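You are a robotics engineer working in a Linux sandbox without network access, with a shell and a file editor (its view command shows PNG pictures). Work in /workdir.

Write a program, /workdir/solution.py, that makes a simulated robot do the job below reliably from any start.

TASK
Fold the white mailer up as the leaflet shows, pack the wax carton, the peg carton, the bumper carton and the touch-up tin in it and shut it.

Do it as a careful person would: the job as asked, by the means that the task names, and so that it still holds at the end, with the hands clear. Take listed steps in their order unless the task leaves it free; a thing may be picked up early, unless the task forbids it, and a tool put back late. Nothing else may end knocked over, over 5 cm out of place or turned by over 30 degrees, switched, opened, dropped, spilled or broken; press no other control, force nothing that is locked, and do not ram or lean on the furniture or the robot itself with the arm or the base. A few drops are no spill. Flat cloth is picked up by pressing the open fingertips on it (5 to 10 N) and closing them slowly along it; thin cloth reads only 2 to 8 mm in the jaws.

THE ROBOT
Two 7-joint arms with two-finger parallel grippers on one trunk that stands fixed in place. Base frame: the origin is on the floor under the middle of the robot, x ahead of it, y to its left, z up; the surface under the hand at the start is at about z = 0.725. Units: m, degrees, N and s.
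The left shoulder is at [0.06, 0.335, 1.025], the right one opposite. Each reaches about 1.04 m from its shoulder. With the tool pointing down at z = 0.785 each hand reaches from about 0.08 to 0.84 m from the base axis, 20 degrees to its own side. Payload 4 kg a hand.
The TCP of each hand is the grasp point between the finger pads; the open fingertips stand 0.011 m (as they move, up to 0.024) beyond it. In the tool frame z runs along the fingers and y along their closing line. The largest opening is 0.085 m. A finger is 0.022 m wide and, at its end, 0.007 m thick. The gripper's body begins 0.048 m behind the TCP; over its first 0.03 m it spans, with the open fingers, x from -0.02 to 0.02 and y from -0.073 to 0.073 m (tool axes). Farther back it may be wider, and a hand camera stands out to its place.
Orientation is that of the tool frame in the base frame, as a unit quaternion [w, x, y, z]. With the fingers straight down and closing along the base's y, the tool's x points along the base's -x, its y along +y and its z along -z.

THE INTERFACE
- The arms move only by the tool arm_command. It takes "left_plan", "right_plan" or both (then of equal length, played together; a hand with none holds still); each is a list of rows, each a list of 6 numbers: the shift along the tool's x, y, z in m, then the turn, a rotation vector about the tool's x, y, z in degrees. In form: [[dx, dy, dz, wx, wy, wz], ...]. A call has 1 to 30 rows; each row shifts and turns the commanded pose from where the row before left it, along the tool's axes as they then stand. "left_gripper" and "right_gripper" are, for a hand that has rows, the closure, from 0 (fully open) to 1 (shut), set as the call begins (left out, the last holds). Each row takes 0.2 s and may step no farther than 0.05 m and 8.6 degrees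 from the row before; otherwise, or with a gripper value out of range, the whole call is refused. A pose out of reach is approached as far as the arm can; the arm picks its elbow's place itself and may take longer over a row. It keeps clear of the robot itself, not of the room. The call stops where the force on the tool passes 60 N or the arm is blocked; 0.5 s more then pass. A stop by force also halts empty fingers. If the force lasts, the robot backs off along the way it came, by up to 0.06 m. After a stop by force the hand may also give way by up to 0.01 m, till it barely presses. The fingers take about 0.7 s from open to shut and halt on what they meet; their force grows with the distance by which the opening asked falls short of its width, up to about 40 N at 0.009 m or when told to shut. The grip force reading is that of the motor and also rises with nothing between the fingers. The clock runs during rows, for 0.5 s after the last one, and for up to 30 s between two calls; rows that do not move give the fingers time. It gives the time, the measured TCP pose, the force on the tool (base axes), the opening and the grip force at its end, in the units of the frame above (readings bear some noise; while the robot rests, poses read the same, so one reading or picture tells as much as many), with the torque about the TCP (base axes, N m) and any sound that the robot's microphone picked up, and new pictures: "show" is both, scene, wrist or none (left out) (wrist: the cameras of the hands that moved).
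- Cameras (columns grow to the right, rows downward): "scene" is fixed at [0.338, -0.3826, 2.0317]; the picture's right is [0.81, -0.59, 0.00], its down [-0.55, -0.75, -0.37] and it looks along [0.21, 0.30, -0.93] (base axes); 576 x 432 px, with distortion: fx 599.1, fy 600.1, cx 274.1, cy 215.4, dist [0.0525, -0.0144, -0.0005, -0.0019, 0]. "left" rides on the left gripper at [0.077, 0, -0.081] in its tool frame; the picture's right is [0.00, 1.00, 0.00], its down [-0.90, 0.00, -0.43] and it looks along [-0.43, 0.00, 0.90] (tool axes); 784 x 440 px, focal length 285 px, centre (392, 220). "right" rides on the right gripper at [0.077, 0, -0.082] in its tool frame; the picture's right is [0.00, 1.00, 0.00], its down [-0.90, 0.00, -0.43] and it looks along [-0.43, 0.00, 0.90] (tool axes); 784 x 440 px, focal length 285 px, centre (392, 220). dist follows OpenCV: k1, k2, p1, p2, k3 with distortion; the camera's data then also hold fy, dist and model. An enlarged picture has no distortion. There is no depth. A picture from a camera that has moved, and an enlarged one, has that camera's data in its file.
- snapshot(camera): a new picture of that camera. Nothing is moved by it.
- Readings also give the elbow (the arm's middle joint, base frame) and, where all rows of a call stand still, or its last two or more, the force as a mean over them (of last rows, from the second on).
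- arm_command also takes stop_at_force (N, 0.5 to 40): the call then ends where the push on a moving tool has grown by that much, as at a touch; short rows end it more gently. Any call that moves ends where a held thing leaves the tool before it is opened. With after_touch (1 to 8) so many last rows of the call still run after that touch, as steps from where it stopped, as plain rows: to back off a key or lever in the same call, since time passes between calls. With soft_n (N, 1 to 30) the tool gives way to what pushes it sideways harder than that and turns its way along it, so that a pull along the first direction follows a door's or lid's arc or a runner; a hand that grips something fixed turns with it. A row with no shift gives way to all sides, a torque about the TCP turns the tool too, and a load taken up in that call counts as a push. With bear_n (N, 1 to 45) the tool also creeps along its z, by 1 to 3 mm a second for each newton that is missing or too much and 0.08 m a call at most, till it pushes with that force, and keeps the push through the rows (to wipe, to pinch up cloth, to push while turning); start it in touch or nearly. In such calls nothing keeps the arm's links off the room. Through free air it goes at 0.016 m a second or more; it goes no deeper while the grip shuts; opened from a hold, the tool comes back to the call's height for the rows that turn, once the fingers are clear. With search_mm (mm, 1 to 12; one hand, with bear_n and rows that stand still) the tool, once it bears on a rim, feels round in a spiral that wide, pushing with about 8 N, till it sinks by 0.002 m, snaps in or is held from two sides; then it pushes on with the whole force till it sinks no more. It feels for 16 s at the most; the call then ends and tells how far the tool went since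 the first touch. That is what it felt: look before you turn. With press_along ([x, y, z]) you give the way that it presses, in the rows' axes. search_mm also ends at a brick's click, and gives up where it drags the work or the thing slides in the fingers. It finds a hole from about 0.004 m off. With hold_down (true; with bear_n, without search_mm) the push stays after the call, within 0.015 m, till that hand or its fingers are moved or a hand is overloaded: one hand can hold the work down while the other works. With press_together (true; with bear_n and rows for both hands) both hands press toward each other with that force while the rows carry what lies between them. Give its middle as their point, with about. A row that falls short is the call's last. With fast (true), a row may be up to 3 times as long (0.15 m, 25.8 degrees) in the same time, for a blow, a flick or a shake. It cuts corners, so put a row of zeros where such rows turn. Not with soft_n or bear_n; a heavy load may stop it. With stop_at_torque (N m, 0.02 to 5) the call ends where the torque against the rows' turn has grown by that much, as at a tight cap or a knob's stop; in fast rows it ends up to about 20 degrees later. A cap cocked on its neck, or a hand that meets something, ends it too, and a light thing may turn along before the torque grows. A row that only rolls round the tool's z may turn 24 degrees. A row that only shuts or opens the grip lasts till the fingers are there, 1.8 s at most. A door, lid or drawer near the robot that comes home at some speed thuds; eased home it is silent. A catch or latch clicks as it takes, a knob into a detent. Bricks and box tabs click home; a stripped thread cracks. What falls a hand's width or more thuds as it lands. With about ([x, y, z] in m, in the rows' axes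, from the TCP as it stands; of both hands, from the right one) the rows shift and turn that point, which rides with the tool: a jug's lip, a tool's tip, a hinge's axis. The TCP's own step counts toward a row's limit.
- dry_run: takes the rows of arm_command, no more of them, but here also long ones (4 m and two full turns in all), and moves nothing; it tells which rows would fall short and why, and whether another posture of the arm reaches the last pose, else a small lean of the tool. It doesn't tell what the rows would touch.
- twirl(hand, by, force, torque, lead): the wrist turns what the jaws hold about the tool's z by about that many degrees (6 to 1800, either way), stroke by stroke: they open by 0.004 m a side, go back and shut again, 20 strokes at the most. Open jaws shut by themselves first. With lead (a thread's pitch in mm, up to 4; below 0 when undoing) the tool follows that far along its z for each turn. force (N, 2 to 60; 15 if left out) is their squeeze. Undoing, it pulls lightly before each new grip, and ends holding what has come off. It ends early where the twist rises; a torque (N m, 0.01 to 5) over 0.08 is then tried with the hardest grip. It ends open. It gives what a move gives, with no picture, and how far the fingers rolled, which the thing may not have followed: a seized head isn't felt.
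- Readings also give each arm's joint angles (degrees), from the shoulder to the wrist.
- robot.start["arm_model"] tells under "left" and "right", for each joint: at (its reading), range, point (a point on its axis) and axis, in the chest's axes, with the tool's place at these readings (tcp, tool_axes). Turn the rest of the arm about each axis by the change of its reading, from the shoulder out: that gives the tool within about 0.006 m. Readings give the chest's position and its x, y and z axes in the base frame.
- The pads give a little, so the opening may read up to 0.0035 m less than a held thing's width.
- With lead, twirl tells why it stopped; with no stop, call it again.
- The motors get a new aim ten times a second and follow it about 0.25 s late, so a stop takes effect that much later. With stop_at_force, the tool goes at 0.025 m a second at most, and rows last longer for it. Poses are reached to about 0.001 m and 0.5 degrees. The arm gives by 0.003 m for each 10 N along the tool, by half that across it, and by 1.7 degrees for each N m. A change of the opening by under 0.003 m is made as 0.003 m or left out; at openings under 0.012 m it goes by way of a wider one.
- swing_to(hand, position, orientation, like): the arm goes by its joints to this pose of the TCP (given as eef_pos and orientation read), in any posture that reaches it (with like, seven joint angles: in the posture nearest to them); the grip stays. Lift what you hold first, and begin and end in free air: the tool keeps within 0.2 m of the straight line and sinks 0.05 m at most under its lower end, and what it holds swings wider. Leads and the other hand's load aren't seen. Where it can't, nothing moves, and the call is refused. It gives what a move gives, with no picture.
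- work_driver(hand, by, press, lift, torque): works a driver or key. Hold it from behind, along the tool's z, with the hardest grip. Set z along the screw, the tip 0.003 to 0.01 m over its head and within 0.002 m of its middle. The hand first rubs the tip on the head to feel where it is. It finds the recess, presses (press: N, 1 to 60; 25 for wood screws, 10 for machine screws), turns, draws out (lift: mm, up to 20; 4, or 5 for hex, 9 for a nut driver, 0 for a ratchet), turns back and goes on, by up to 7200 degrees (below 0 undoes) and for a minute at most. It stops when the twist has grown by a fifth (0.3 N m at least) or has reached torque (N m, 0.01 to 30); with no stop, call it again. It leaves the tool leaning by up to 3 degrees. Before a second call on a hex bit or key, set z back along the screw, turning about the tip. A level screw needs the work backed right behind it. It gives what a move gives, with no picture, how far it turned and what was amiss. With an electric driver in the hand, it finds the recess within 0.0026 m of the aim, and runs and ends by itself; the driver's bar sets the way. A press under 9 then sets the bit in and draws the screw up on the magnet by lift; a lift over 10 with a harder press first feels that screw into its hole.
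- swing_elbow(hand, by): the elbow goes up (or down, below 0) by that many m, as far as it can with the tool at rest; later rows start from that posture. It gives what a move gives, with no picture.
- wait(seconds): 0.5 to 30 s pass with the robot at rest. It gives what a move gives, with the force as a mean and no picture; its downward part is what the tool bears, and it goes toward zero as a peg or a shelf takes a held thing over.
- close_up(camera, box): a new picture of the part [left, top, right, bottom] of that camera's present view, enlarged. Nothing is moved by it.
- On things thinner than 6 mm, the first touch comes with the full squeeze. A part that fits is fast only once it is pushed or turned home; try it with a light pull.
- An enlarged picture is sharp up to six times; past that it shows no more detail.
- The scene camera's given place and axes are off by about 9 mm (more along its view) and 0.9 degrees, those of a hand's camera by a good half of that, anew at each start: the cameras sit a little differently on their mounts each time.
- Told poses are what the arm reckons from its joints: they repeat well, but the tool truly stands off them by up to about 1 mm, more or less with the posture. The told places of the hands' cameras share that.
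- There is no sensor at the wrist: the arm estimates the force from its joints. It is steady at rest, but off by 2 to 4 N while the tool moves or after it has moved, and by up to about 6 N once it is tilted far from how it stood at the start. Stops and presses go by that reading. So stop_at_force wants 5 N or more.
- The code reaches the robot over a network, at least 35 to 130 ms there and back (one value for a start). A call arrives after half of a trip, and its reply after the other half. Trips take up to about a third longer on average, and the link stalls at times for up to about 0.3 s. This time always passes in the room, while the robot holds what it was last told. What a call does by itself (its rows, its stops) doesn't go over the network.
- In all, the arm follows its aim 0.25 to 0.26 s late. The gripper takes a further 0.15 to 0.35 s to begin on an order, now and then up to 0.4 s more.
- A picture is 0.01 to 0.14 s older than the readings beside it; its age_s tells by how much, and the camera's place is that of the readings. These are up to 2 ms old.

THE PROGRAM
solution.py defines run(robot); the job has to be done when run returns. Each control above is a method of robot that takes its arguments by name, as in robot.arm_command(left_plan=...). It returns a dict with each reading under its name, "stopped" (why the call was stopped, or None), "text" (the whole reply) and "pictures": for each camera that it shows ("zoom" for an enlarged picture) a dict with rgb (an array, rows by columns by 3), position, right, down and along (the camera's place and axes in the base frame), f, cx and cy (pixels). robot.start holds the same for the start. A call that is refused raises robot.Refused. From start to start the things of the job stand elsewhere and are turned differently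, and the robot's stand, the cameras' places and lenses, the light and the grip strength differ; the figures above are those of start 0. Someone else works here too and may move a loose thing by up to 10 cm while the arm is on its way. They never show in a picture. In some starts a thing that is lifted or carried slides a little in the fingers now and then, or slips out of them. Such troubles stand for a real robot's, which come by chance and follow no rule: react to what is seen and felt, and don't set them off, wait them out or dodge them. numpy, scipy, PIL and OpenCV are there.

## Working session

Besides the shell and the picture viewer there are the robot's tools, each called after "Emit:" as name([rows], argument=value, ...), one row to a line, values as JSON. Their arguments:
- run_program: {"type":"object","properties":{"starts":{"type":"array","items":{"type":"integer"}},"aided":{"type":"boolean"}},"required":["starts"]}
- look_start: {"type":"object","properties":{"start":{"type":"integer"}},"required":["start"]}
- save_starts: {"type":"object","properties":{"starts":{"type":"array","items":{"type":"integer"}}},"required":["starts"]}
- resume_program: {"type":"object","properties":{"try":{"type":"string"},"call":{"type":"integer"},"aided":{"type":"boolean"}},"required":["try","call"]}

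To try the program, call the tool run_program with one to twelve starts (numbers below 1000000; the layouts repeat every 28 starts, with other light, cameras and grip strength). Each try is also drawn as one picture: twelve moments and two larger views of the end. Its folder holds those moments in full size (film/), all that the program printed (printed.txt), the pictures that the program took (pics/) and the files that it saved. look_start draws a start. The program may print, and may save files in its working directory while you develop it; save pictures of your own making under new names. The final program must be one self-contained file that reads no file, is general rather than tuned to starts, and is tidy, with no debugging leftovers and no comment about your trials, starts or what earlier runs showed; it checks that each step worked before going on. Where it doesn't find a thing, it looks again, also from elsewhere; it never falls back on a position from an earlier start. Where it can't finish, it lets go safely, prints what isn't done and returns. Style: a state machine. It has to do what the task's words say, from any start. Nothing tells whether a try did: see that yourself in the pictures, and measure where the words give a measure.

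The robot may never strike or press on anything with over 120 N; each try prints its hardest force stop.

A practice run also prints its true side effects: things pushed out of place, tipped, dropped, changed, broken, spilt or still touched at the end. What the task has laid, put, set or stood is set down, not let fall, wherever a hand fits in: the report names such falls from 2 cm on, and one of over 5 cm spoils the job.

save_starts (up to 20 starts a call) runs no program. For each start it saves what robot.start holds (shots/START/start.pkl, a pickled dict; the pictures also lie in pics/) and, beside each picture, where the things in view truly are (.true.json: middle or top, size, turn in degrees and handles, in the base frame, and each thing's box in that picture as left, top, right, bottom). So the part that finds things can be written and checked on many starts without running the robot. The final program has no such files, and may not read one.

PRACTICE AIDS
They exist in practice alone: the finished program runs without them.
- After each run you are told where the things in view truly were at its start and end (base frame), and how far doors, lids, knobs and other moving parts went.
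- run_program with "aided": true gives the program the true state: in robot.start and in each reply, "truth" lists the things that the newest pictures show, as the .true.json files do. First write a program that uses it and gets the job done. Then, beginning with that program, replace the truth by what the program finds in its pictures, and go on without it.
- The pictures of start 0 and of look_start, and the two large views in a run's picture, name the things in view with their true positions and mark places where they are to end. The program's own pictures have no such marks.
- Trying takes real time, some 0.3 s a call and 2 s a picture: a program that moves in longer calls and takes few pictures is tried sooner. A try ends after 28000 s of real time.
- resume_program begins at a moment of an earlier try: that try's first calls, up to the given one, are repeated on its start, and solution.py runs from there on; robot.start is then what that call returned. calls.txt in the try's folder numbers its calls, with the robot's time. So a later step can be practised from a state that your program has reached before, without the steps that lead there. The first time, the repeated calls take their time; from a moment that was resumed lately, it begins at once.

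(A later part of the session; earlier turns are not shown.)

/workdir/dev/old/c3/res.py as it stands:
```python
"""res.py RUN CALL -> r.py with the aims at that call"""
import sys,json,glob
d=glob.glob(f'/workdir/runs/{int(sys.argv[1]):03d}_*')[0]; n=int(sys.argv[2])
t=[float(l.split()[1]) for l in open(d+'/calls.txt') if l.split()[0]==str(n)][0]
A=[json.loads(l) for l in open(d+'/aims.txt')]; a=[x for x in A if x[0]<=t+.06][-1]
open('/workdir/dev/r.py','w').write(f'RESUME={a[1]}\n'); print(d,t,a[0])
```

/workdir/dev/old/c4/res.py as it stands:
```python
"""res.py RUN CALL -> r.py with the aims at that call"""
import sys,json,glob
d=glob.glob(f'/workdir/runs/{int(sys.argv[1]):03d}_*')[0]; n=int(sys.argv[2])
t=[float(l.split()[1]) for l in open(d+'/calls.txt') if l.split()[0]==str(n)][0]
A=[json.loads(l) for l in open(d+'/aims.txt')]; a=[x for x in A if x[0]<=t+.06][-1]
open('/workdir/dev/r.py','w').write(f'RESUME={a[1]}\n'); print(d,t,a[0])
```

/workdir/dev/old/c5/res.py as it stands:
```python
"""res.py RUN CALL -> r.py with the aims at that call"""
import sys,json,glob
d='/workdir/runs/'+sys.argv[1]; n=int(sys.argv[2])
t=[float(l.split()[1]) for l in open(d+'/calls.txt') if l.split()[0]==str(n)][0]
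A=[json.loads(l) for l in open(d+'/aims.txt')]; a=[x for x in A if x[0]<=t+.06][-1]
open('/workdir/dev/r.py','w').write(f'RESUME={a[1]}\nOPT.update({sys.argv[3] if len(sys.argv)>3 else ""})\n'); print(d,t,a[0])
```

```bash
cd /workdir/dev; cat p1.py job.py
```

```text
# ---------------------------------------------------------------- moving the blank and the four things

WORK = pose((503, 0, TABLE), spin((0, 0, -91)))


def blank_way(M):
    """The frames that the flat blank goes through to the work place, turning about its middle."""
    turn = yaw_of(np.linalg.inv(M) @ WORK)
    start, goal = apply(M, (0, 90, 0)), apply(WORK, (0, 90, 0))
    count = math.ceil(max(abs(turn) / 2.5, np.linalg.norm(goal - start) / 8, 1))
    middle = lambda share: start + (goal - start) * share - (abs(turn) / 7 * sin(180 * share), 0, 0)
    return [placed(spin((0, 0, turn * share)) @ M[:3, :3], middle(share), (0, 90, 0)) for share in np.linspace(0, 1, count + 1)], turn


PRESS_POINTS = [(x * side, y) for side in (-1, 1) for x, y in
                ((215, 0), (140, 0), (135, -100), (135, 100), (125, 215), (50, 295), (50, -100))]


def slide_blank(arms, M):
    """Press both hands on the flat blank, far apart, and slide it toward the work place as far as one hold can turn it."""
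    way, turn = blank_way(M)
    way = way[:math.ceil((len(way) - 1) / max(1, math.ceil(abs(turn) / 48))) + 1]
    middle = way[len(way) // 2]
    points = [(*point, 3) for point in PRESS_POINTS if all(465 < apply(F, (*point, 3))[0] < 740 for F in way)]
    grips = {}
    for side, hand in HAND_OF.items():
        point = min(apply(middle, points), key=lambda point: side * point[1])
        grips[hand] = np.linalg.inv(middle) @ tip_at(spin((0, 0, -side * 40)) @ UPRIGHT, point)
    at = lambda frames, depth: {hand: [pressed(hand, F @ grip, depth) for F in frames] for hand, grip in grips.items()}
    arms.travel({hand: raised(M @ grip, 60) for hand, grip in grips.items()}, widths={hand: 0 for hand in HANDS})
    arms.follow(at([M], -3), rest=1)
    arms.follow(at([M], 10), step=5, rest=1); rep('on')
    arms.follow(at(way, 10), rest=1); rep('there')
    arms.follow(at(way[-1:], -1), step=1.3)
    arms.follow({hand: [raised(arms.aim[hand], 100)] for hand in HANDS})
    return way[-1]


def draw_back(arms, M, walled):
    """Bring the part-folded mailer back to the work place: by its left wall if that is finished, else by pressing on its base."""
    if walled:
        grip_wall(arms, M, -1, 0)
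        arms.move('left', WORK @ np.linalg.inv(M) @ arms.aim['left'], step=8, turn=2.5, rest=1)
        leave_wall(arms, 'left')
        return
    grip = tip_at(leaning(0, 0, -90), (0, 5, 3), 60)
    arms.travel({'right': raised(M @ grip, 130)}, widths={'right': 60})
    hold(arms, 'right', M @ grip, 12)
    arms.move('right', pressed('right', WORK @ grip, 12), step=8, turn=2.5, rest=1)
    let_go(arms, 'right', WORK @ grip, 130)


class Item:
    """A thing to pack: its size, its hues and least saturation, where it is set down in the box and how far it is then slid."""

    def __init__(self, name, size, colour, place, slide=0):
        self.name, self.size, self.colour, self.place, self.slide = name, size, colour, place, slide
        self.round = size[0] == size[1]
        self.radius = size[0] / 2 if self.round else math.hypot(*size[:2]) / 2
        x, y = size[0] / 2, size[1] / 2
        self.outline = np.array([(x * cos(a), y * sin(a)) for a in range(0, 360, 15)] if self.round else box(-x, x, -y, y))
        self.corners = np.array([(*point, z) for point in self.outline for z in (0, size[2])])
        self.frame = None

    @property
    def side(self):
        return -1 if self.frame[1, 3] > 0 else 1


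def the_items():
    return [Item('wax carton', (90, 40, 17), ((170, 203), .15), (-30, 4), -38),
            Item('peg carton', (70, 45, 20), ((37.5, 56), .4), (28, 4), 37.5),
            Item('bumper carton', (60, 50, 18), ((-10, 18), .2), (-2.5, 31)),
            Item('touch-up tin', (50, 50, 25), ((210, 245), .2), (-2.5, -29))]


def reaches(hand, T):
    """Whether the arm is long enough for a pose, and its last joint stays short of its end."""
    sign, (ahead, aside) = np.sign(SHOULDER[hand][1]), T[:2, 3] - SHOULDER[hand]
    last_joint = 20 + math.hypot(ahead, aside) / 5 + sign * (math.degrees(math.atan2(aside, ahead)) - Arms.tilt_and_yaw(hand, T)[3])
    return last_joint < 168 and np.linalg.norm(apply(T, (0, 0, -310)) - (*SHOULDER[hand], 1025)) < 722


def item_grip(width, turn, pitch, roll):
    """A grip in the item's frame (on the table, x along it), leaning about the closing line and across it."""
    R = spin((0, 0, turn)) @ spin((roll, 0, 0)) @ spin((0, pitch, 0)) @ axes((0, 0, -1), (1, 0, 0))
    return tip_at(R, (0, 0, 3.5 + 11 * abs(sin(pitch)) + (width / 2 + 6.8) * abs(sin(roll))), width)


def choose_grip(item):
    """The grip that the arm reaches with the least lean, as (width, turn, pitch, roll)."""
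    hand = HAND_OF[item.side]
    turns = [(item.size[1], turn) for turn in (range(0, 360, 15) if item.round else (0, 180))]
    if not item.round and item.size[0] < 65:
        turns += [(item.size[0], 90), (item.size[0], 270)]

    def cost(grip):
        T = item.frame @ item_grip(*grip)
        yaw = abs(Arms.tilt_and_yaw(hand, T)[3])
        return (abs(grip[2]) + 4 * abs(grip[3]) + 2 * (grip[0] - item.size[1]) + yaw / 60 + 5 * (yaw > 290)
                + 1000 * (not reaches(hand, raised(T, 80))))

    return min(((*turn, pitch, roll) for turn in turns for pitch in (8, 18, 28, 38, -18, -28, -38) for roll in (0, 5, -5, 9, -9)), key=cost)


def easy(item):
    """Whether the item can go into the box with the grip that it is taken with."""
    width, _, pitch, roll = choose_grip(item)
    return (width, pitch, roll) == (item.size[1], 8, 0)


def in_the_way(point, radius, M):
    """Whether a thing at `point` is where the blank will slide or the hands will work."""
    def near(F, boxes, margin):
        x, y, _ = apply(np.linalg.inv(F), point)
        return any(math.hypot(max(abs(x) - half, 0), max(low - y, y - high, 0)) < radius + margin for half, low, high in boxes)
    return (near(WORK, ((305, -150, 160), (235, 0, 330)), 0)
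            or any(near(F, ((254, -69, 69), (169, -135, 260), (94, 0, 327)), 8) for F in blank_way(M)[0]))


def parking_place(item, items, M):
    """The nearest free spot beside the work place."""
    spots = [np.array([x, -item.side * y, TABLE]) for x in range(510, 761, 15) for y in range(290, 451, 10)]
    free = [spot for spot in spots if not in_the_way(spot, item.radius + 8, M)
            and reaches(HAND_OF[item.side], raised(pose(spot) @ item_grip(item.size[1], 180, 8, 0), 90))
            and all(np.linalg.norm(spot - other.frame[:3, 3]) > item.radius + other.radius + 28 for other in items if other is not item)]
    if not free:
        raise Trouble(f'there is no room for the {item.name}')
    return min(free, key=lambda spot: np.linalg.norm(spot - item.frame[:3, 3]))


def lower(arms, hand, T):
    """Go gently down to T, or till the hand touches something; gives the pose reached."""
    with contextlib.suppress(Touch):
        arms.move(hand, T, step=5, rest=1, stop_at_force=9)
    return arms.aim[hand]


def set_down(arms, T):
    """Lower the load till it stands, on the spot T or on whatever lies there, and let go."""
    hand, width, _ = arms.load
    arms.move(hand, raised(T, 32), step=20, rest=1)
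    T = lower(arms, hand, T)
    rep('down')
    arms.load = None
    arms.move(hand, T, width=width + 8, rest=3)
    arms.move(hand, raised(T, 35), step=15)


def put_back(arms):
    """Return the load, if it is still in the fingers, to where it was taken."""
    with contextlib.suppress(Trouble):
        if arms.load:
            hand, _, T = arms.load
            arms.move(hand, raised(arms.pose(hand), max(0, T[2, 3] + 100 - arms.pose(hand)[2, 3])), step=20)
            arms.travel({hand: raised(T, 100)})
            set_down(arms, T)
    arms.load = None


def slide_aside(arms, hand, M, item):
    """Push an item that lies in the box toward a side wall, where the open hand has no room."""
    way = np.sign(item.slide)
    start = item.place[0] - way * (item.size[1] / 2 + 11)
    at = lambda x, z: M @ tip_at(leaning(0, 0, -90), (start + x, item.place[1], z))
    arms.move(hand, at(-way * 12, 45), width=0, rest=3)
    arms.move(hand, at(-way * 12, 8), step=5, stop_at_force=9)
    arms.move(hand, at(item.slide, 8), at(item.slide - way * 6, 8), step=10); rep('slid')


def drag(arms, M, start, goal):
    """While one hand holds the box, the other presses on an item too near a side wall for a grip and draws it to `goal`, bit by bit."""
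    side, way = (1 if start[0] > 0 else -1), np.sign(goal[0] - start[0])
    hand = HAND_OF[side]
    at = lambda point, z: M @ tip_at(leaning(12, 90 - 90 * way, -90), (point[0] - 10 * way, point[1], z))
    H = hold_box(arms, M, -side)
    arms.travel({hand: at(start, 130)}, widths={hand: 0})
    arms.move(hand, at(start, 65), rest=1)
    points = np.linspace(start, goal, math.ceil(math.dist(start, goal) / 25) + 1)
        T = raised(lower(arms, hand, at(a, 10)), -4); rep('on top %.0f' % (T[2, 3] - TABLE - 19.5))
        end = shifted(T, M[:3, :2] @ (b - a))
        arms.move(hand, T, end, step=6, rest=1); rep('dragged')
        arms.move(hand, raised(end, 12), step=6)
    arms.move(hand, at(goal, 130), step=25)
    let_go(arms, HAND_OF[-side], H, 100)


# ---------------------------------------------------------------- the job

class Job:
    """A state machine: each state does one step if the last look shows that it is still needed, and names the state that follows."""

    def __init__(self, robot):
        self.arms = Arms(robot)
        self.items = the_items()
        self.eyes = Eyes(self.arms, self.items)
        self.tries = collections.Counter()
        self.state = self.survey
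        self.hoped, self.done = {}, set()
        self.rolling = None
        self.latched, self.packed = set(), set()

    @property
    def M(self):
        return self.eyes.frame

    @property
    def folds(self):
        return self.eyes.folds

    def run(self):
        while self.state:
            try:
                self.state = self.state()
            except Trouble as trouble:
                log('!! TROUBLE', trouble)
                self.attempt(f'get on ({trouble})', 12, 'troubles')
                self.let_go()
                with contextlib.suppress(Trouble):
                    if self.state != self.survey:
                        self.look()

    def let_go(self):
        put_back(self.arms)
        self.arms.withdraw()

    def attempt(self, what, most=3, counter=None):
        self.tries[counter or what] += 1; log('==', what, self.tries[counter or what])
        if self.tries[counter or what] > most:
            raise GiveUp('could not ' + what)

    def step(self, what, action, *arguments, folds):
        """Do one step on the mailer and look whether it has given these folds."""
        if self.astray():
            return self.bring_back()
        self.attempt(what)
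        self.hoped = folds
        action(self.arms, self.M, *arguments)
        self.done.add(what)
        self.look()
        return self.state

    def astray(self):
        distance, angle = offset(self.M, WORK)
        return distance > 35 or angle > 7

    def bring_back(self):
        self.attempt('bring the mailer back to the work place', 6)
        draw_back(self.arms, self.M, -1 in self.latched)
        self.look(WORK)
        return self.state

    def look(self, frame=None):
        self.eyes.look(self.hoped, frame)
        self.hoped = {}

    def survey(self):
        self.attempt('find the mailer and the four things')
        self.eyes.survey()
        return self.clear_way

    def take(self, item):
        """Look at an item from close by, grip it and lift it; gives the hand and its grip."""
        arms, hand, grip = self.arms, HAND_OF[item.side], choose_grip(item)
        for height, slack in ((80, 25), (35, 12)):
            seen = item.frame
            arms.travel({hand: raised(seen @ item_grip(*grip), height)}, widths={hand: min(grip[0] + 28, 84)}, rest=1)
            self.eyes.find(item, hand)
            if max(offset(seen, item.frame)) > slack:
                raise Trouble(f'the {item.name} has been moved')
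        T = item.frame @ item_grip(*grip)
        if self.eyes.inside(item):
            arms.move(hand, raised(T, 28), width=grip[0] + 14, rest=2)
        arms.move(hand, raised(T, 28), T, step=5, rest=1, stop_at_force=8)
        arms.move(hand, T, width=grip[0] - 5, rest=4); rep(f'grip {grip}')
        arms.load = hand, grip[0], T
        arms.move(hand, raised(T, 10), raised(T, 45), step=15); rep('up')
        return hand, grip

    def park(self, item):
        self.attempt('set aside the ' + item.name, 6)
        spot = parking_place(item, self.items, self.M)
        hand, grip = self.take(item)
        held = item_grip(*grip)
        places = [pose(spot, spin((0, 0, turn))) for turn in range(0, 360, 90)]
        place = min(places, key=lambda F: (not reaches(hand, raised(F @ held, 45)), abs(F[1, 0]) > .5 and not item.round,
                                           abs(Arms.tilt_and_yaw(hand, F @ held)[3])))
        self.arms.travel({hand: raised(place @ held, 45)})
        set_down(self.arms, place @ held)
        self.arms.move(hand, raised(place @ held, 110))
        item.frame = place
        self.eyes.find(item, hand)
        return self.state

    def clear_way(self):
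        for item in sorted(self.items, key=lambda item: -abs(item.frame[1, 3])):
            if in_the_way(item.frame[:3, 3], item.radius, self.M) or not easy(item):
                return self.park(item)
        distance, angle = offset(self.M, WORK)
        if distance < 8 and angle < 2:
            return self.back_wall
        self.attempt('slide the blank to the work place', 9)
        self.look(slide_blank(self.arms, self.M))
        return self.clear_way

    def back_wall(self):
        wing = self.folds['right lid wing']
        if self.folds['back wall'] > 60:
            return self.front_wall
        if offset(self.M, WORK)[0] > 12 and self.folds['back wall'] < 10:
            return self.clear_way
        if wing < 25 and self.folds['back wall'] < 10:
            return self.step("lift the lid's wing", lift_wing, folds={'right lid wing': 43})
        return self.step('raise the back wall', raise_back, wing,
                         folds={'back wall': 82, 'lid': -16, 'right lid wing': 6, 'left back ear': -35, 'right back ear': -35})

    def front_wall(self):
        if self.folds['front wall'] > 65:
            return self.ears
        return self.step('raise the front wall', raise_front, folds={'front wall': 86, 'left front ear': -38, 'right front ear': -38})

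    def ears(self):
        for side in (1, -1):
            what = f'fold the {HAND_OF[side]} ears in'
            ears = {end: name for end, name in ((1, f'{HAND_OF[side]} back ear'), (-1, f'{HAND_OF[side]} front ear'))
                    if self.folds[name] < 60 or what not in self.done}
            if ears:
                return self.step(what, fold_ears, side, list(ears), folds=dict.fromkeys(ears.values(), 83))
        return self.lift_sides

    def lift_sides(self):
        for side in (1, -1):
            if self.folds[HAND_OF[side] + ' outer wall'] < 25:
                return self.step(f'lift the {HAND_OF[side]} side', lift_side, side, folds={HAND_OF[side] + ' outer wall': 40})
        what = 'stand the front wall upright'
        if what in self.done:
            return self.roll_sides
        return self.step(what, stand_front, 90 - self.folds['front wall'], folds={'front wall': 87})

    def roll_sides(self):
        if self.rolling and self.arms.clicks >= 2:
            self.latched.add(self.rolling)
        side = next((side for side in (-1, 1) if side not in self.latched), None)
        if side is None:
            return self.pack
        if side != self.rolling:
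            self.rolling, self.arms.clicks = side, 0
        name = HAND_OF[side]
        folds = {f'{name} outer wall': 90, f'{name} inner wall': 180, f'{name} front ear': 90, f'{name} back ear': 90,
                 'front wall': 90, 'back wall': 89, 'lid': -20}
        if self.folds[f'{name} outer wall'] > 75:
            return self.step(f'latch the {name} side', press_side, side, folds=folds)
        if side < 0:
            return self.step('roll the left side in', roll_left, 90 - self.folds['back wall'], folds=folds)
        return self.step('roll the right side in', roll_right, folds=folds)

    def pack(self):
        item = next((item for item in self.items if not (item in self.packed and self.eyes.inside(item))), None)
        if item is None:
            return self.wings
        if self.astray():
            return self.bring_back()
        hand, place = HAND_OF[item.side], self.eyes.place(item)
        if self.eyes.inside(item):
            self.put_right(item, place)
        elif all(abs(place) < (200, 130)):
            self.attempt(f'draw the {item.name} away from the mailer')
            drag(self.arms, self.M, place, (np.sign(place[0]) * 240, place[1]))
        elif easy(item):
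            self.carry_in(item, hand)
        else:
            return self.park(item)
        self.look()
        return self.pack

    def box_pose(self, item, grip):
        return self.M @ pose((*item.place, 3), spin((0, 0, -90))) @ item_grip(grip[0], 0, grip[2], 0)

    def carry_in(self, item, hand):
        self.attempt('pack the ' + item.name, 6)
        gate = lambda T: pose(apply(self.M, (item.side * 300, -30, 125)), T[:3, :3])
        self.arms.travel({hand: gate(item.frame @ item_grip(*choose_grip(item)))})
        hand, grip = self.take(item)
        T = self.box_pose(item, grip)
        self.arms.travel({hand: raised(gate(T), -55)})
        self.arms.move(hand, gate(T), raised(T, 95))
        self.stow(item, hand, grip)

    def put_right(self, item, place):
        """An item that has slipped into the box is drawn to its place, lifted and set down anew; failing that, it stays as it lies."""
        self.tries[item] += 1; log('== put right', item.name, place)
        askew = not item.round and abs(cos(yaw_of(item.frame) - yaw_of(self.M))) > .45
        if self.tries[item] <= 4 and abs(place[0]) > abs(item.place[0]) + 8:
            drag(self.arms, self.M, place, item.place)
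        elif self.tries[item] <= 4 and not askew:
            self.stow(item, *self.take(item))
        else:
            self.packed.add(item)

    def stow(self, item, hand, grip):
        set_down(self.arms, self.box_pose(item, grip))
        if item.slide:
            slide_aside(self.arms, hand, self.M, item)
        self.arms.move(hand, shifted(self.arms.aim[hand], self.M[:3, :3] @ (0, -10, 110)), step=25)
        self.packed.add(item)

    def wings(self):
        for side in (-1, 1):
            wing = HAND_OF[side] + ' lid wing'
            if self.folds[wing] < 84:
                return self.step(f'fold the {wing}', fold_wing, side, self.folds['lid'], self.folds['tuck flap'],
                                 folds={wing: 91, 'lid': -13, 'tuck flap': 0})
        return self.tuck

    def tuck(self):
        if self.folds['tuck flap'] > 40:
            return self.lid
        return self.step('fold the tuck flap', bend_tuck, self.folds['lid'], self.folds['tuck flap'], folds={'tuck flap': 59, 'lid': -13})

    def lid(self):
        self.state = self.check_shut
        return self.step('shut the lid', shut_lid, self.folds['lid'], folds={'lid': 90, 'tuck flap': 90})

    def check_shut(self):
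        return None if self.folds['lid'] > 86 else self.wings


def run(robot):
    job = Job(robot)
    try:
        job.run()
    except GiveUp as reason:
        job.let_go()
        print('Not done:', reason)
```

```bash
cd /workdir/dev; cat see.py eyes.py
```

```text
# ---------------------------------------------------------------- pictures

def grown(mask, by):
    return cv2.dilate(mask.astype(np.uint8), cv2.getStructuringElement(cv2.MORPH_ELLIPSE, (2 * by + 1,) * 2)) > 0


def sampled(image, pixels):
    """The image's values at an array of pixel places, 0 outside the picture."""
    places = np.asarray(pixels, np.float32)
    values = cv2.remap(image, places.reshape(len(places), -1, 2), None, cv2.INTER_LINEAR)
    return values.reshape(places.shape[:-1] + image.shape[2:])


def table_grid(xs, ys, height=0):
    return np.stack([*np.meshgrid(xs, ys, indexing='ij'), np.full((len(xs), len(ys)), TABLE + height)], -1)


class Lens:
    """What is learnt about a hand's camera: how far it sits off its told place, and the colour that it gives the white card."""

    def __init__(self):
        self.mount, self.white = np.zeros(6), np.full(3, 180, np.float32)

    def balance(self, picture):
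        """The card is what is less warm than the wood."""
        self.white[:] = 180
        view = View(picture, self)
        colours = sampled(view.rgb, view.pixels(table_grid(range(440, 860, 8), range(-330, 330, 8))))
        colours = colours[colours.min(-1) > .2]
        tint = (colours[:, 0] - colours[:, 2]) / (colours[:, 0] + colours[:, 2])
        pale = colours[tint < np.percentile(tint, 85) - .11]
        if len(pale) < 100:
            raise Trouble('the mailer is not in sight')
        self.white *= np.median(pale, 0)


class View:
    """A hand camera's picture.  `card` is 1 on card, -1 on colour and 0 where it is too dark to tell or the background is pale."""

    def __init__(self, picture, lens, clear=1):
        self.rgb, self.lens = picture['rgb'] / lens.white, lens
        self.told = pose(np.array(picture['position']) * 1000, np.column_stack([picture[k] for k in ('right', 'down', 'along')]))
        self.focus, self.middle = picture['f'], (picture['cx'] - .5, picture['cy'] - .5)
        red, _, blue = cv2.split(self.rgb)
        self.warmth = red - blue
        tint = cv2.GaussianBlur(self.warmth / (red + blue + .05), (0, 0), .6)
        self.pale = np.clip((.09 - abs(tint)) / .04, -1, 1) * np.clip((red + blue) * 2.5 - 1, 0, 1)
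        self.clear = np.ones_like(red) * clear
        self.card = self.pale * self.clear

    @property
    def camera(self):
        return self.told @ pose(self.lens.mount[:3], spin(self.lens.mount[3:]))

    def pixels(self, points):
        camera = self.camera
        seen = (points - camera[:3, 3]) @ camera[:3, :3]
        return seen[..., :2] / np.maximum(seen[..., 2:], 1) * self.focus + self.middle

    def likeness(self, hues, saturation, mailer):
        """1 on an item's colour, -1 on wood and 0 on anything else; within the `mailer` there is no wood to mistake it for."""
        hue, colour, light = cv2.split(cv2.cvtColor(cv2.GaussianBlur(self.rgb, (0, 0), .7), cv2.COLOR_RGB2HSV))
        own = ((hue - hues[0]) % 360 < hues[1] - hues[0]) & (colour > np.where(mailer, .15, saturation)) & (light > .1)
        wood = (hue > 25) & (hue < 37.5) & (abs(colour - .34) < .1)
        return np.float32(own) - (wood & ~own & ~mailer)


# ---------------------------------------------------------------- the mailer in pictures

FOLDS = [name for name in PANELS if name != 'base' and 'wall top' not in name]
CORNERS = [np.array([(x, y, 1.5) for x, y in panel[3]]) for panel in PANELS.values()]


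def shape_frames(shape):
    """The panels' frames of a shape (x, y, yaw, FOLDS); a side's two top creases share the fold of its inner wall."""
    folds = dict(zip(FOLDS, shape[3:]))
    for side in HANDS:
        folds[side + ' wall top'] = folds[side + ' inner wall'] = folds[side + ' inner wall'] / 2
    return np.array(list(panel_frames(pose((*shape[:2], TABLE), spin((0, 0, shape[2]))), folds).values()))


def silhouette(view, frames, zoom=1):
    mask = np.zeros(np.multiply(view.clear.shape, zoom), np.uint8)
    corners = view.pixels(np.vstack([apply(F, points) for F, points in zip(frames, CORNERS)]))
    corners = np.int32(np.clip((corners + .5) * zoom - .5, -9000, 9000) * 16)
    for outline in np.split(corners, np.cumsum([len(points) for points in CORNERS[:-1]])):
        cv2.fillConvexPoly(mask, outline, 1, shift=4)
    return mask


def rim_points():
    """Points round every panel: the panel's number, the point, the rim's direction and whether it is cut or a crease."""
    rim = []
    for number, corners in enumerate(CORNERS):
        for a, b in zip(corners, np.roll(corners, -1, 0)):
            count = round(np.linalg.norm(b - a) / 6)
            for share in (np.arange(count) + .5) / max(count, 1):
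                point = a + (b - a) * share
                shared = sum(cv2.pointPolygonTest(np.float32(other[:, :2]), point[:2], True) > -.5 for other in CORNERS)
                tab_or_notch = abs(point[0]) > 249 and 19 < abs(point[1]) < 50 or point[1] < -134 and abs(point[0]) < 14
                if not tab_or_notch:
                    rim.append((number, point, unit(b - a), shared < 2))
    return [np.array(column) for column in zip(*rim)]


RIM_PANEL, RIM, RIM_WAY, RIM_CUT = rim_points()


def rim_in_room(frames, camera):
    """The rim of the white faces as a camera sees it: a cut edge is brown, so there it lies on the nearer face."""
    F = frames[RIM_PANEL]
    points = np.einsum('nij,nj->ni', F[:, :3, :3], RIM) + F[:, :3, 3]
    facing = np.clip(np.einsum('ni,ni->n', F[:, :3, 2], camera[:3, 3] - points) / 20, -1, 1)
    return points + (1.5 * facing * RIM_CUT)[:, None] * F[:, :3, 2]


def find_rim(view, frames, reach):
    """Where the silhouette's rim is in a picture: the rim points found, their outward directions and how far out they are."""
    F = frames[RIM_PANEL]
    middle = np.einsum('nij,nj->ni', F[:, :3, :3], RIM) + F[:, :3, 3]
    at = view.pixels(middle)
    way = view.pixels(middle + np.einsum('nij,nj->ni', F[:, :3, :3], RIM_WAY)) - at
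    out = way[:, ::-1] * (1, -1) / (np.linalg.norm(way, axis=1, keepdims=True) + 1e-9)
    mask = silhouette(view, frames, 3)
    covered = lambda by: sampled(mask, (at + out * by + .5) * 3 - .5) > 0
    out[covered(2)] *= -1
    on_rim = covered(-1) & covered(-2.5) & ~covered(.8) & ~covered(2) & ~covered(3.5)
    steps = np.arange(-reach - 2, reach + 2.1, .5)
    line = at[:, None] + out[:, None] * steps[:, None]
    card, warmth = sampled(view.pale, line), sampled(view.warmth, line)
    drop = card[:, :-6] - card[:, 6:]
    edge = drop.argmax(1)
    rise = np.maximum(np.diff(warmth), 0) ** 2 * (abs(np.arange(len(steps) - 1) - edge[:, None] - 2.5) < 4)
    found = on_rim & (drop.max(1) > 1.3) & (sampled(view.clear, line).min(1) > .9) & (rise.sum(1) > 0)
    place = rise[found] @ (steps[1:] - .25) / rise[found].sum(1)
    crease = 1.5 * view.focus / np.linalg.norm(middle - view.camera[:3, 3], axis=1) * ~RIM_CUT
    return found, out[found], (at * out).sum(1)[found] + place - crease[found], found.sum() / max(1, (on_rim & (sampled(view.clear, at) > .9)).sum())


def fit_rim(views, shape, spread, reaches, mounts=()):
    """Move a shape, each number by about its `spread`, and the cameras' mounts too, till its rim lies on the pictured one."""
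    values = np.concatenate([shape, *mounts])
    usual = np.concatenate([shape, *np.zeros_like(mounts)])
    spread = np.concatenate([spread, *[(6, 6, 8, .7, .7, .7)] * len(mounts)])
    free = np.flatnonzero(spread)

    def use(values):
        for mount, part in zip(mounts, values[len(shape):].reshape(-1, 6)):
            mount[:] = part
        return shape_frames(values[:len(shape)])

    def misses(values):
        frames = use(values)
        return np.concatenate([(view.pixels(rim_in_room(frames, view.camera)[found]) * out).sum(1) - place
                               for view, (found, out, place, _) in zip(views, rims)])

    for reach in reaches:
        frames = use(values)
        rims = [find_rim(view, frames, reach) for view in views]
        miss = misses(values)
        slopes = np.array([misses(values + .05 * step) - miss for step in np.eye(len(values))[free]]).T / .05
        off, change = (values - usual)[free] / spread[free], np.zeros(len(free))
        for _ in range(4):
            weight = .5 / (1 + ((miss + slopes @ change) / (reach / 4)) ** 2)
            change = -np.linalg.solve(slopes.T * weight @ slopes + np.diag(spread[free] ** -2.), slopes.T * weight @ miss + off / spread[free])
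        values[free] += change
    miss = misses(values)
    DBG.update(rims=rims, miss=miss)
    return values[:len(shape)], np.mean([rim[3] for rim in rims]) * np.mean(abs(miss) < 1) if len(miss) else 0


def locate(views, shape, yaws, reach):
    """Search the table for a shape of known folds, by its silhouette cast on the table's plane."""
    best, cell = (-np.inf, shape), 4
    xs, ys = (np.arange(-900, 900, cell) + middle for middle in shape[:2])
    grid = table_grid(xs, ys)
    maps = [sampled(view.card, view.pixels(grid)) for view in views]
    cut = slice(reach // cell, -(reach // cell))
    for yaw in yaws:
        frames = shape_frames(np.r_[shape[:2], yaw, shape[3:]])
        score = 0
        for view, cast in zip(views, maps):
            mask = sampled(silhouette(view, frames), view.pixels(grid[cut, cut])) > 0
            score = score + cv2.matchTemplate(cast, np.float32(2 * mask) - grown(mask, 3), cv2.TM_CCORR)
        shift = np.array(np.unravel_index(score.argmax(), score.shape)) * cell - reach
        if score.max() > best[0]:
            best = score.max(), np.r_[shape[:2] + shift, yaw, shape[3:]]
    return best[1]


def cover(views, shape):
    """How much more card than other colour a shape's silhouettes cover, in pixels."""
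    frames = shape_frames(shape)
    masks = [silhouette(view, frames) for view in views]
    return sum(cv2.mean(view.card, mask)[0] * cv2.countNonZero(mask) for view, mask in zip(views, masks))


def swing_panels(views, shape):
    """Try each crease through its whole range; one that the silhouettes do not show stays as it was expected."""
    ways = dict(zip(FOLDS, np.eye(len(shape))[3:]))
    for name, way in [*ways.items(), ('back wall', ways['back wall'] - ways['lid'])]:
        low, high = (-3, 183) if 'inner' in name else (-3, 93) if 'wall' in name else (-60, 93)
        turns = [turn for turn in range(-180, 181, 6) if low < shape @ ways[name] + turn < high or not turn]
        shape = shape + way * max(turns, key=lambda turn: cover(views, shape + way * turn) - 60 * bool(turn) - abs(turn))
    return shape


def fit_mailer(views, expected, former):
    """The shape that the views show, and how well it fits, from 0 to 1.  The search widens where it is not as expected."""
    def fit(start):
        return fit_rim(views, swing_panels(views, start), np.r_[20, 20, 6, np.full(len(FOLDS), 4.)], (8, 6, 4, 2, 2))

    shape, quality = fit(expected); DBG['fits'] = 1
    if quality > .72 and np.linalg.norm(shape[:2] - expected[:2]) < 4 and max(abs(shape - expected)[2:]) < 20:
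        return shape, quality
    starts = [locate(views, start, start[2] + np.arange(-40, 41, 4), 160) for start in np.unique([expected, former], axis=0)]
    shape = max([shape, *(fit(start)[0] for start in starts)], key=lambda shape: cover(views, shape))
    fits = [fit(np.r_[shape[:3], start[3:]]) for start in (expected, former, shape)]; DBG['fits'] = 2
    return max(fits, key=lambda fit: cover(views, fit[0]) - 2 * np.sum(abs(fit[0] - expected)[3:]))


# ---------------------------------------------------------------- the four things in pictures

def item_cover(view, likeness, corners):
    """The sum of `likeness` over an item's silhouette, and the silhouette's area in the picture."""
    outline = cv2.convexHull(np.float32(np.clip(view.pixels(corners), -2000, 3000)))[:, 0]
    low = np.clip(np.int32(outline.min(0)) - 1, 0, None)
    part = likeness[low[1]:max(int(outline[:, 1].max()) + 3, 0), low[0]:max(int(outline[:, 0].max()) + 3, 0)]
    if not part.size:
        return 0, 0
    mask = cv2.fillConvexPoly(np.zeros(part.shape, np.uint8), np.int32((outline - low) * 16), 255, cv2.LINE_AA, 4) / 255
    return (part * mask).sum(), mask.sum()


def fit_item(views, item, frames):
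    """An item's frame on the table, or None if no view shows it.  It is a patch of its colour with none of that around it."""
    maps = [view.likeness(*item.colour, ~grown(1 - silhouette(view, frames), 5)) for view in views]
    grid = table_grid(range(380, 900, 4), range(-640, 640, 4), item.size[2])
    votes = sum(sampled(np.maximum(likeness, 0), view.pixels(grid)) for view, likeness in zip(views, maps))
    votes = cv2.GaussianBlur(votes, (0, 0), 4) - 1.5 * cv2.GaussianBlur(votes, (0, 0), 12)
    frame = lambda x, y, yaw=0: pose((x, y, TABLE), spin((0, 0, yaw)))

    def covers(place, scale=1):
        corners = apply(frame(*place), item.corners * (scale, scale, 1))
        return np.array([item_cover(view, likeness, corners) for view, likeness in zip(views, maps)]).T

    for _ in range(3):
        peak = grid[np.unravel_index(votes.argmax(), votes.shape)]
        votes[np.linalg.norm(grid - peak, axis=-1) < 60] = -np.inf
        starts = [peak[:2]] if item.round else [np.r_[peak[:2], yaw] for yaw in range(0, 180, 45)]
        place = min((minimize(lambda place: -covers(place)[0].sum(), start, method='Nelder-Mead',
                              options={'initial_simplex': start + np.eye(len(start) + 1, len(start)) * 12, 'xatol': .1, 'fatol': 1})
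                     for start in starts), key=lambda result: result.fun).x
        (own, area), (around, _) = covers(place), covers(place, 1.5)
        DBG['item'] = list(zip(own, area)); DBG['peaks'] = DBG.get('peaks', []) + [(peak[:2], (own / (area + 1)).max().round(2), (around.sum() / (own.sum() + 1e-3)).round(2))]
        if any((own > .3 * area) & (area > 200)) and around.sum() < 1.35 * own.sum():
            return frame(*place)
    return None


def viewpoint(camera, target, azimuth):
    """Tool pose whose camera stands at `camera`, on the side `azimuth` of the hand, and sees `target` clear of the fingers."""
    return placed(axes(np.subtract(target, camera), heading(azimuth)) @ spin((0, 11, 0)), camera, (77, 0, -81))


def viewpoints(frame, camera, target, azimuth):
    """A viewpoint of the right hand, given in `frame`, and its mirror image for the left hand."""
    return {hand: frame @ mirrored(viewpoint(camera, target, azimuth), side) for side, hand in HAND_OF.items()}


ROOM = pose((0, 0, TABLE), spin((0, 0, -90)))
WIDE_VIEWS = [viewpoints(ROOM, *view) for view in (((200, 380, 525), (100, 620, 0), -90), ((130, 600, 425), (30, 600, 0), 180),
                                                   ((170, 700, 405), (30, 600, 0), 90))]
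WORK_VIEWS = [(viewpoints(WORK, (250, -40, 400), (0, 30, 60), 180), (-65, 55, -88, 103, 15, 52, 80)),
              (viewpoints(WORK, (150, -160, 440), (0, 30, 70), -90), (-48, 35, -106, 98, 35, 66, 118))]


class Eyes:
    """Keeps the mailer's shape and the items' frames up to date from the hands' cameras."""

    def __init__(self, arms, items):
        self.arms, self.items = arms, items
        self.lenses = {hand: Lens() for hand in HANDS}
        self.shape = np.r_[600., 0, 0, np.zeros(len(FOLDS))]
        self.clear = [1] * 2 * len(WORK_VIEWS)

    @property
    def frame(self):
        return shape_frames(self.shape)[0]

    @property
    def folds(self):
        return dict(zip(FOLDS, self.shape[3:]))

    def wide_pictures(self):
        pictures = []
        self.arms.unwind()
        for goals in WIDE_VIEWS:
            self.arms.travel(goals, widths={hand: OPEN for hand in HANDS}, rest=1)
            pictures += [(hand, self.arms.picture(hand)) for hand in HANDS]
        return pictures

    def work_pictures(self):
        pictures = []
        for goals, posture in WORK_VIEWS:
            self.arms.take_posture(goals, posture)
            pictures += [(hand, self.arms.picture(hand)) for hand in HANDS]
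        return pictures

    def views(self, pictures, clear=()):
        return [View(picture, self.lenses[hand], *clear[i:i + 1]) for i, (hand, picture) in enumerate(pictures)]

    def survey(self):
        """Find the flat blank and the items, and gauge both cameras on the blank."""
        pictures = self.wide_pictures() + self.work_pictures()
        for hand, picture in pictures[:2]:
            self.lenses[hand].balance(picture)
        views = self.views(pictures)
        shape = locate(views[:2], self.shape, range(-180, 180, 4), 240)
        shape, quality = fit_rim(views, shape, np.r_[30, 30, 10, np.zeros(len(FOLDS))], (14, 12, 8, 6, 4, 2, 2, 2),
                                 [lens.mount for lens in self.lenses.values()])
        DBG['quality'] = quality
        if quality < .6:
            raise Trouble('the flat blank is not found')
        self.accept(shape, views[-len(self.clear):])
        if self.find_items(views):
            raise Trouble('not all four things are found')

    def look(self, folds=None, frame=None):
        """Measure the mailer and the items anew; `folds` and `frame` are what the last step should have made of the mailer."""
        expected = self.shape.copy()
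        expected[3:] = list({**self.folds, **(folds or {})}.values())
        if frame is not None:
            expected[:3] = *frame[:2, 3], yaw_of(frame)
        views = self.views(self.work_pictures(), self.clear)
        shape, quality = fit_mailer(views, expected, self.shape)
        if quality < .55:
            wide = self.views(self.wide_pictures())
            views = self.views(self.work_pictures(), self.clear)
            shape, quality = fit_mailer(views + wide, expected, self.shape)
        DBG['quality'] = quality
        if quality < .45:
            raise GiveUp('the mailer cannot be made out')
        self.accept(shape, views)
        self.find_items(views)

    def accept(self, shape, views):
        """Keep a shape, and note where the background that it leaves free is as pale as card."""
        self.shape, frames = shape, shape_frames(shape)
        self.clear = [np.where(grown(silhouette(view, frames), 4), view.clear, ~grown(view.pale > -.3, 1)) for view in views]

    def find_items(self, views, items=None):
        """Update the frames of the items that the views show, and give those that they do not."""
        missing = []
        for item in items or self.items:
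            frame = fit_item(views, item, shape_frames(self.shape))
            if frame is None:
                missing.append(item)
            elif item.frame is None:
                item.frame = frame
            else:
                item.frame = min((frame @ pose(R=spin((0, 0, turn))) for turn in (0, 180)), key=lambda F: offset(F, item.frame)[1])
        return missing

    def find(self, item, hand):
        """Look for an item from where the hand is, then from higher up, then over the whole table."""
        for rise in (0, 110):
            if rise:
                self.arms.move(hand, raised(self.arms.aim[hand], rise), rest=1)
            if not self.find_items(self.views([(hand, self.arms.picture(hand))]), [item]):
                return
        self.arms.withdraw()
        if self.find_items(self.views(self.work_pictures() + self.wide_pictures()), [item]):
            raise GiveUp(f'the {item.name} is nowhere to be seen')
        raise Trouble(f'the {item.name} is no longer where it was')

    def place(self, item):
        """Where an item lies in the mailer's frame."""
        return apply(np.linalg.inv(self.frame), item.frame[:3, 3])[:2]

    def inside(self, item):
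        return all(abs(self.place(item)) < (104, 67))
```

```bash
cd /workdir; cut -c1-170 runs/057_start103/log.txt | head -120; cat dev/drop.sh dev/res.py dev/sum.sh; ls runs | tail -20
```

```text
== pack the wax carton 1
MISS left [2.2 0.3]
552 FIND wax(772,290,30) peg(578,383,134) bum(734,-360,-26) tou(600,-341,0)
  558 grip (40, 180, 8, 0) | l:w39.1/16 
  560 up | l:w39.1/16 
DROPPED at 72
!! TROUBLE the load is not in the fingers
== get on (the load is not in the fingers) 1
582 LOOK 506.5 -4.7 -92.0 q0.87/1 FW=90 BW=91 L=-21 LFE=90 LBE=90 LOW=90 LIW=180 RFE=90 RBE=90 RLW=6 ROW=90 RIW=180 | true 507 -4 -92 wax@(-66,1,100)
== put right wax carton [-66.4   1. ]
  595 held | r:w0.0/25 d[0,-4,-11] F[0,2,23] thud
STOP stopped in row 11 (left hand): the force on the tool changed by as much as was a
  602 on top 21 | l:w0.0/25 r:w0.0/25 d[1,-4,-11] F[2,0,23] 
  604 dragged | l:w0.0/25 d[1,-1,-4] F[-5,0,6] r:w0.0/25 d[1,-4,-11] F[2,0,23] 
STOP stopped in row 5 (left hand): the force on the tool changed by as much as was as
  608 on top 20 | l:w0.0/25 r:w0.0/24 d[1,-4,-11] F[2,2,24] 
  609 dragged | l:w0.0/25 d[1,-2,-4] F[-6,3,9] r:w0.0/25 d[1,-4,-11] F[2,2,24] 
624 LOOK 506.9 -4.4 -92.0 q0.88/1 | true 507 -4 -92 wax@(-43,5,84)
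== put right wax carton [-42.6   5.1]
  637 held | r:w0.0/25 d[1,-5,-11] F[-1,2,22] 
STOP stopped in row 11 (left hand): the force on the tool changed by as much as was a
  644 on top 20 | l:w0.0/27 r:w0.0/25 d[1,-4,-11] F[2,0,24] 
  645 dragged | l:w0.0/27 d[3,-1,-4] F[-6,3,8] r:w0.0/25 d[1,-4,-11] F[2,0,24] 
659 LOOK 507.0 -4.1 -92.0 q0.86/1 | true 507 -4 -92 wax@(-35,4,84)
== put right wax carton [-34.6   4.4]
  671 grip (40, 180, 8, 0) | l:w39.1/17 
  672 up | l:w39.1/16 
  675 down | l:w39.1/17 
  684 slid | l:w0.0/25 
693 LOOK 507.2 -2.1 -92.1 q0.84/1 LFE=83 | true 507 -1 -92 LFE=90 wax@(-66,2,93)
== pack the peg carton 1
  707 grip (45, 180, 8, 0) | l:w44.4/16 
  708 up | l:w44.4/16 
DROPPED at 70
!! TROUBLE the load is not in the fingers
== get on (the load is not in the fingers) 2
732 LOOK 507.3 -2.0 -92.1 q0.85/1 | true 507 -2 -92 peg@(-20,-1,-87)
== put right peg carton [-20.5  -1.2]
STOP stopped in row 7 (left hand): the force on the tool changed by as much as was as
!! TROUBLE stopped in row 7 (left hand): the force on the tool changed by as much as was asked; the commanded pose now lies on the row's line, as far along as the tool go
== get on (stopped in row 7 (left hand): the force on the tool changed by as much as was asked; the commanded pose now lies on the row's line, as far along as the tool go
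756 LOOK 507.2 -2.2 -92.1 q0.84/1 | true 507 -2 -92
== put right peg carton [-19.7  -0.7]
STOP stopped in row 7 (left hand): the force on the tool changed by as much as was as
!! TROUBLE stopped in row 7 (left hand): the force on the tool changed by as much as was asked; the commanded pose now lies on the row's line, as far along as the tool go
== get on (stopped in row 7 (left hand): the force on the tool changed by as much as was asked; the commanded pose now lies on the row's line, as far along as the tool go
780 LOOK 507.1 -2.2 -92.1 q0.84/1 | true 507 -2 -92
== put right peg carton [-20.5  -1.3]
STOP stopped in row 7 (left hand): the force on the tool changed by as much as was as
!! TROUBLE stopped in row 7 (left hand): the force on the tool changed by as much as was asked; the commanded pose now lies on the row's line, as far along as the tool go
== get on (stopped in row 7 (left hand): the force on the tool changed by as much as was asked; the commanded pose now lies on the row's line, as far along as the tool go
804 LOOK 507.1 -2.3 -92.1 q0.84/1 | true 507 -2 -92 LFE=90
== put right peg carton [-20.1  -0.8]
STOP stopped in row 7 (left hand): the force on the tool changed by as much as was as
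!! TROUBLE stopped in row 7 (left hand): the force on the tool changed by as much as was asked; the commanded pose now lies on the row's line, as far along as the tool go
== get on (stopped in row 7 (left hand): the force on the tool changed by as much as was asked; the commanded pose now lies on the row's line, as far along as the tool go
827 LOOK 507.2 -2.1 -92.1 q0.84/1 | true 507 -1 -92 LFE=90 wax@(-60,2,101)
== put right peg carton [-20.2  -0.8]
836 LOOK 507.3 -2.1 -92.1 q0.84/1 | true 507 -1 -92 wax@(-66,2,90)
== pack the bumper carton 1
  848 grip (50, 180, 8, 0) | r:w49.2/16 
  849 up | r:w49.2/16 
DROPPED at 65
!! TROUBLE the load is not in the fingers
== get on (the load is not in the fingers) 7
870 LOOK 507.2 -2.0 -92.1 q0.83/1 | true 507 -2 -92 bum@(60,19,93)
== put right bumper carton [60.2 19.4]
  883 held | l:w0.0/25 d[-2,-5,-13] F[0,3,22] thud
STOP stopped in row 11 (right hand): the force on the tool changed by as much as was 
  890 on top 22 | l:w0.0/25 d[-2,-5,-13] F[1,-2,25] r:w0.0/26 
  892 dragged | l:w0.0/25 d[-2,-5,-13] F[1,-2,25] r:w0.0/28 d[-3,-2,-4] F[4,0,6] 
STOP stopped in row 4 (right hand): the force on the tool changed by as much as was a
  895 on top 22 | l:w0.0/25 d[-2,-5,-13] F[0,2,24] r:w0.0/27 
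  897 dragged | l:w0.0/25 d[-2,-5,-13] F[0,2,23] r:w0.0/26 d[-1,-1,-4] F[5,-2,6] 
STOP stopped in row 4 (right hand): the force on the tool changed by as much as was a
  900 on top 22 | l:w0.0/25 d[-1,-4,-12] F[0,-1,26] r:w0.0/27 
  902 dragged | l:w0.0/25 d[-1,-4,-12] F[0,0,24] r:w0.0/27 d[-2,0,-4] F[5,-2,7] 
MISS right [2.7 0.5]
916 LOOK 507.2 -2.2 -92.1 q0.83/1 | true 507 -2 -92 peg@(-28,-0,-83) bum@(20,32,96)
== put right bumper carton [19.8 31.9]
  928 held | l:w0.0/24 d[-2,-5,-13] F[2,2,22] 
STOP stopped in row 11 (right hand): the force on the tool changed by as much as was 
  936 on top 22 | l:w0.0/25 d[-2,-5,-12] F[-1,1,24] r:w0.0/27 
  937 dragged | l:w0.0/25 d[-2,-5,-12] F[-1,2,23] r:w0.0/26 d[-2,-2,-4] F[5,0,6] 
951 LOOK 507.2 -2.2 -92.1 q0.83/1 | true 507 -2 -92
== put right bumper carton [15.  32.3]
  964 held | l:w0.0/25 d[-2,-5,-13] F[-1,2,23] 
STOP stopped in row 11 (right hand): the force on the tool changed by as much as was 
  971 on top 22 | l:w0.0/25 d[-1,-5,-12] F[-1,-1,21] r:w0.0/28 
  973 dragged | l:w0.0/24 d[-1,-5,-12] F[-1,-1,21] r:w0.0/28 d[-3,-1,-4] F[5,0,6] 
987 LOOK 507.2 -2.0 -92.1 q0.85/1 | true 507 -2 -92 peg@(-34,-1,-84) bum@(13,32,98)
== put right bumper carton [13.1 31.7]
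  1000 held | l:w0.0/25 d[-2,-4,-13] F[0,0,22] 
STOP stopped in row 11 (right hand): the force on the tool changed by as much as was 
  1007 on top 21 | l:w0.0/25 d[-2,-4,-13] F[-1,0,23] r:w0.0/28 
  1008 dragged | l:w0.0/25 d[-2,-4,-13] F[-1,0,23] r:w0.0/28 d[-2,-1,-4] F[5,0,7] 
1022 LOOK 507.2 -2.2 -92.1 q0.84/1 | true 507 -2 -92
== put right bumper carton [13.3 32.1]
1031 LOOK 507.1 -2.3 -92.1 q0.83/1 | true 507 -2 -92
== pack the touch-up tin 1
  1042 grip (50, 180, 8, 0) | r:w48.8/21 
  1043 up | r:w48.8/21 
DROPPED at 140
!! TROUBLE the load is not in the fingers
== get on (the load is not in the fingers) 8
1064 LOOK 507.3 -1.9 -92.1 q0.79/1 | true 507 -2 -92 tou(508,-154,0)
== draw the touch-up tin away from the mailer 1
  1076 held | l:w0.0/25 d[-2,-3,-12] F[0,-2,26] thud
STOP stopped in row 10 (right hand): the force on the tool changed by as much as was 
  1083 on top 25 | l:w0.0/25 d[-2,-4,-12] F[-2,0,24] r:w0.0/28 
  1085 dragged | l:w0.0/25 d[-2,-4,-12] F[-2,0,23] r:w0.0/28 d[1,-2,-4] F[-1,0,8] 
STOP stopped in row 4 (right hand): the force on the tool changed by as much as was a
  1088 on top 26 | l:w0.0/25 d[-1,-4,-12] F[0,2,22] r:w0.0/28 
  1090 dragged | l:w0.0/25 d[-1,-4,-12] F[0,2,22] r:w0.0/28 d[4,0,-4] F[-5,-1,7] 
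STOP stopped in row 4 (right hand): the force on the tool changed by as much as was a
  1094 on top 25 | l:w0.0/25 d[-1,-4,-12] F[0,-3,23] r:w0.0/28 
  1095 dragged | l:w0.0/25 d[-1,-4,-12] F[0,-2,23] r:w0.0/28 d[1,-1,-4] F[-1,1,6] 
STOP stopped in row 4 (right hand): the force on the tool changed by as much as was a
  1099 on top 26 | l:w0.0/25 d[-1,-4,-12] F[-1,-2,25] r:w0.0/28 
  1101 dragged | l:w0.0/25 d[-1,-4,-12] F[-1,-2,25] r:w0.0/28 d[1,-1,-4] F[-3,0,8] 
#!/bin/bash
d=$(ls -d /workdir/runs/[0-9]* | tail -1); echo $d; grep -v -E "get on|grip \(| up \||left the tool|changed by| down \|| slid \|" $d/log.txt | sed -E 's/LOOK.*\| true [-0-9]+ [-0-9]+ [-0-9]+/LOOK/' | cut -c1-190; cat $d/printed.txt
"""res.py RUN TIME [options] -> r.py with the aims and the job's state at the look that ended at that time; prints the call to resume from"""
import sys,json,pickle,base64,zlib
d='/workdir/runs/'+sys.argv[1]; t=float(sys.argv[2])
f=open(d+'/states.pk','rb'); S=[]
while True:
    try: S.append(pickle.load(f))
    except EOFError: break
S=min(S,key=lambda s:abs(s['t']-t)); t=S['t']
C=[l.split() for l in open(d+'/calls.txt')]; C=[c for c in C if c[0].isdigit()]
i=next(i for i,c in enumerate(C) if float(c[1])>=t-.06)
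while i+1<len(C) and 'snapshot' in C[i+1][2]: i+=1
while 'snapshot' in C[i][2]: i-=1
A=[json.loads(l) for l in open(d+'/aims.txt')]; a=[x for x in A if x[0]<=t+.06][-1]
open('/workdir/dev/r.py','w').write(f'RESUME={a[1]}\nOPT.update(saved={base64.b64encode(zlib.compress(pickle.dumps(S)))!r},{sys.argv[3] if len(sys.argv)>3 else ""})\n'); print(d,'t',t,'state',S['state'],'call',C[i][:3])
#!/bin/bash
# sum.sh RUNNUMBER : the notable lines of each try
for d in /workdir/runs/$1_*; do echo "--- $(basename $d): $(tail -1 $d/log.txt | cut -c1-100) $(cat $d/printed.txt | cut -c1-120)"; grep -E "^!!|^== .* [2-9]$|latch|^MISS|Error|^STOP" $d/log.txt | grep -v -E "slide the blank|get on|left the tool|^  [0-9]" | cut -c1-150 | head -${2:-10}; done
051_start70
051_start72
051_start73
052_start102
052_start103
052_start104
052_start105
052_start106
052_start107
052_start108
052_start84
052_start87
052_start95
052_start96
052_start99
053_start103
054_start103
055_start103
056_start104
057_start103
```

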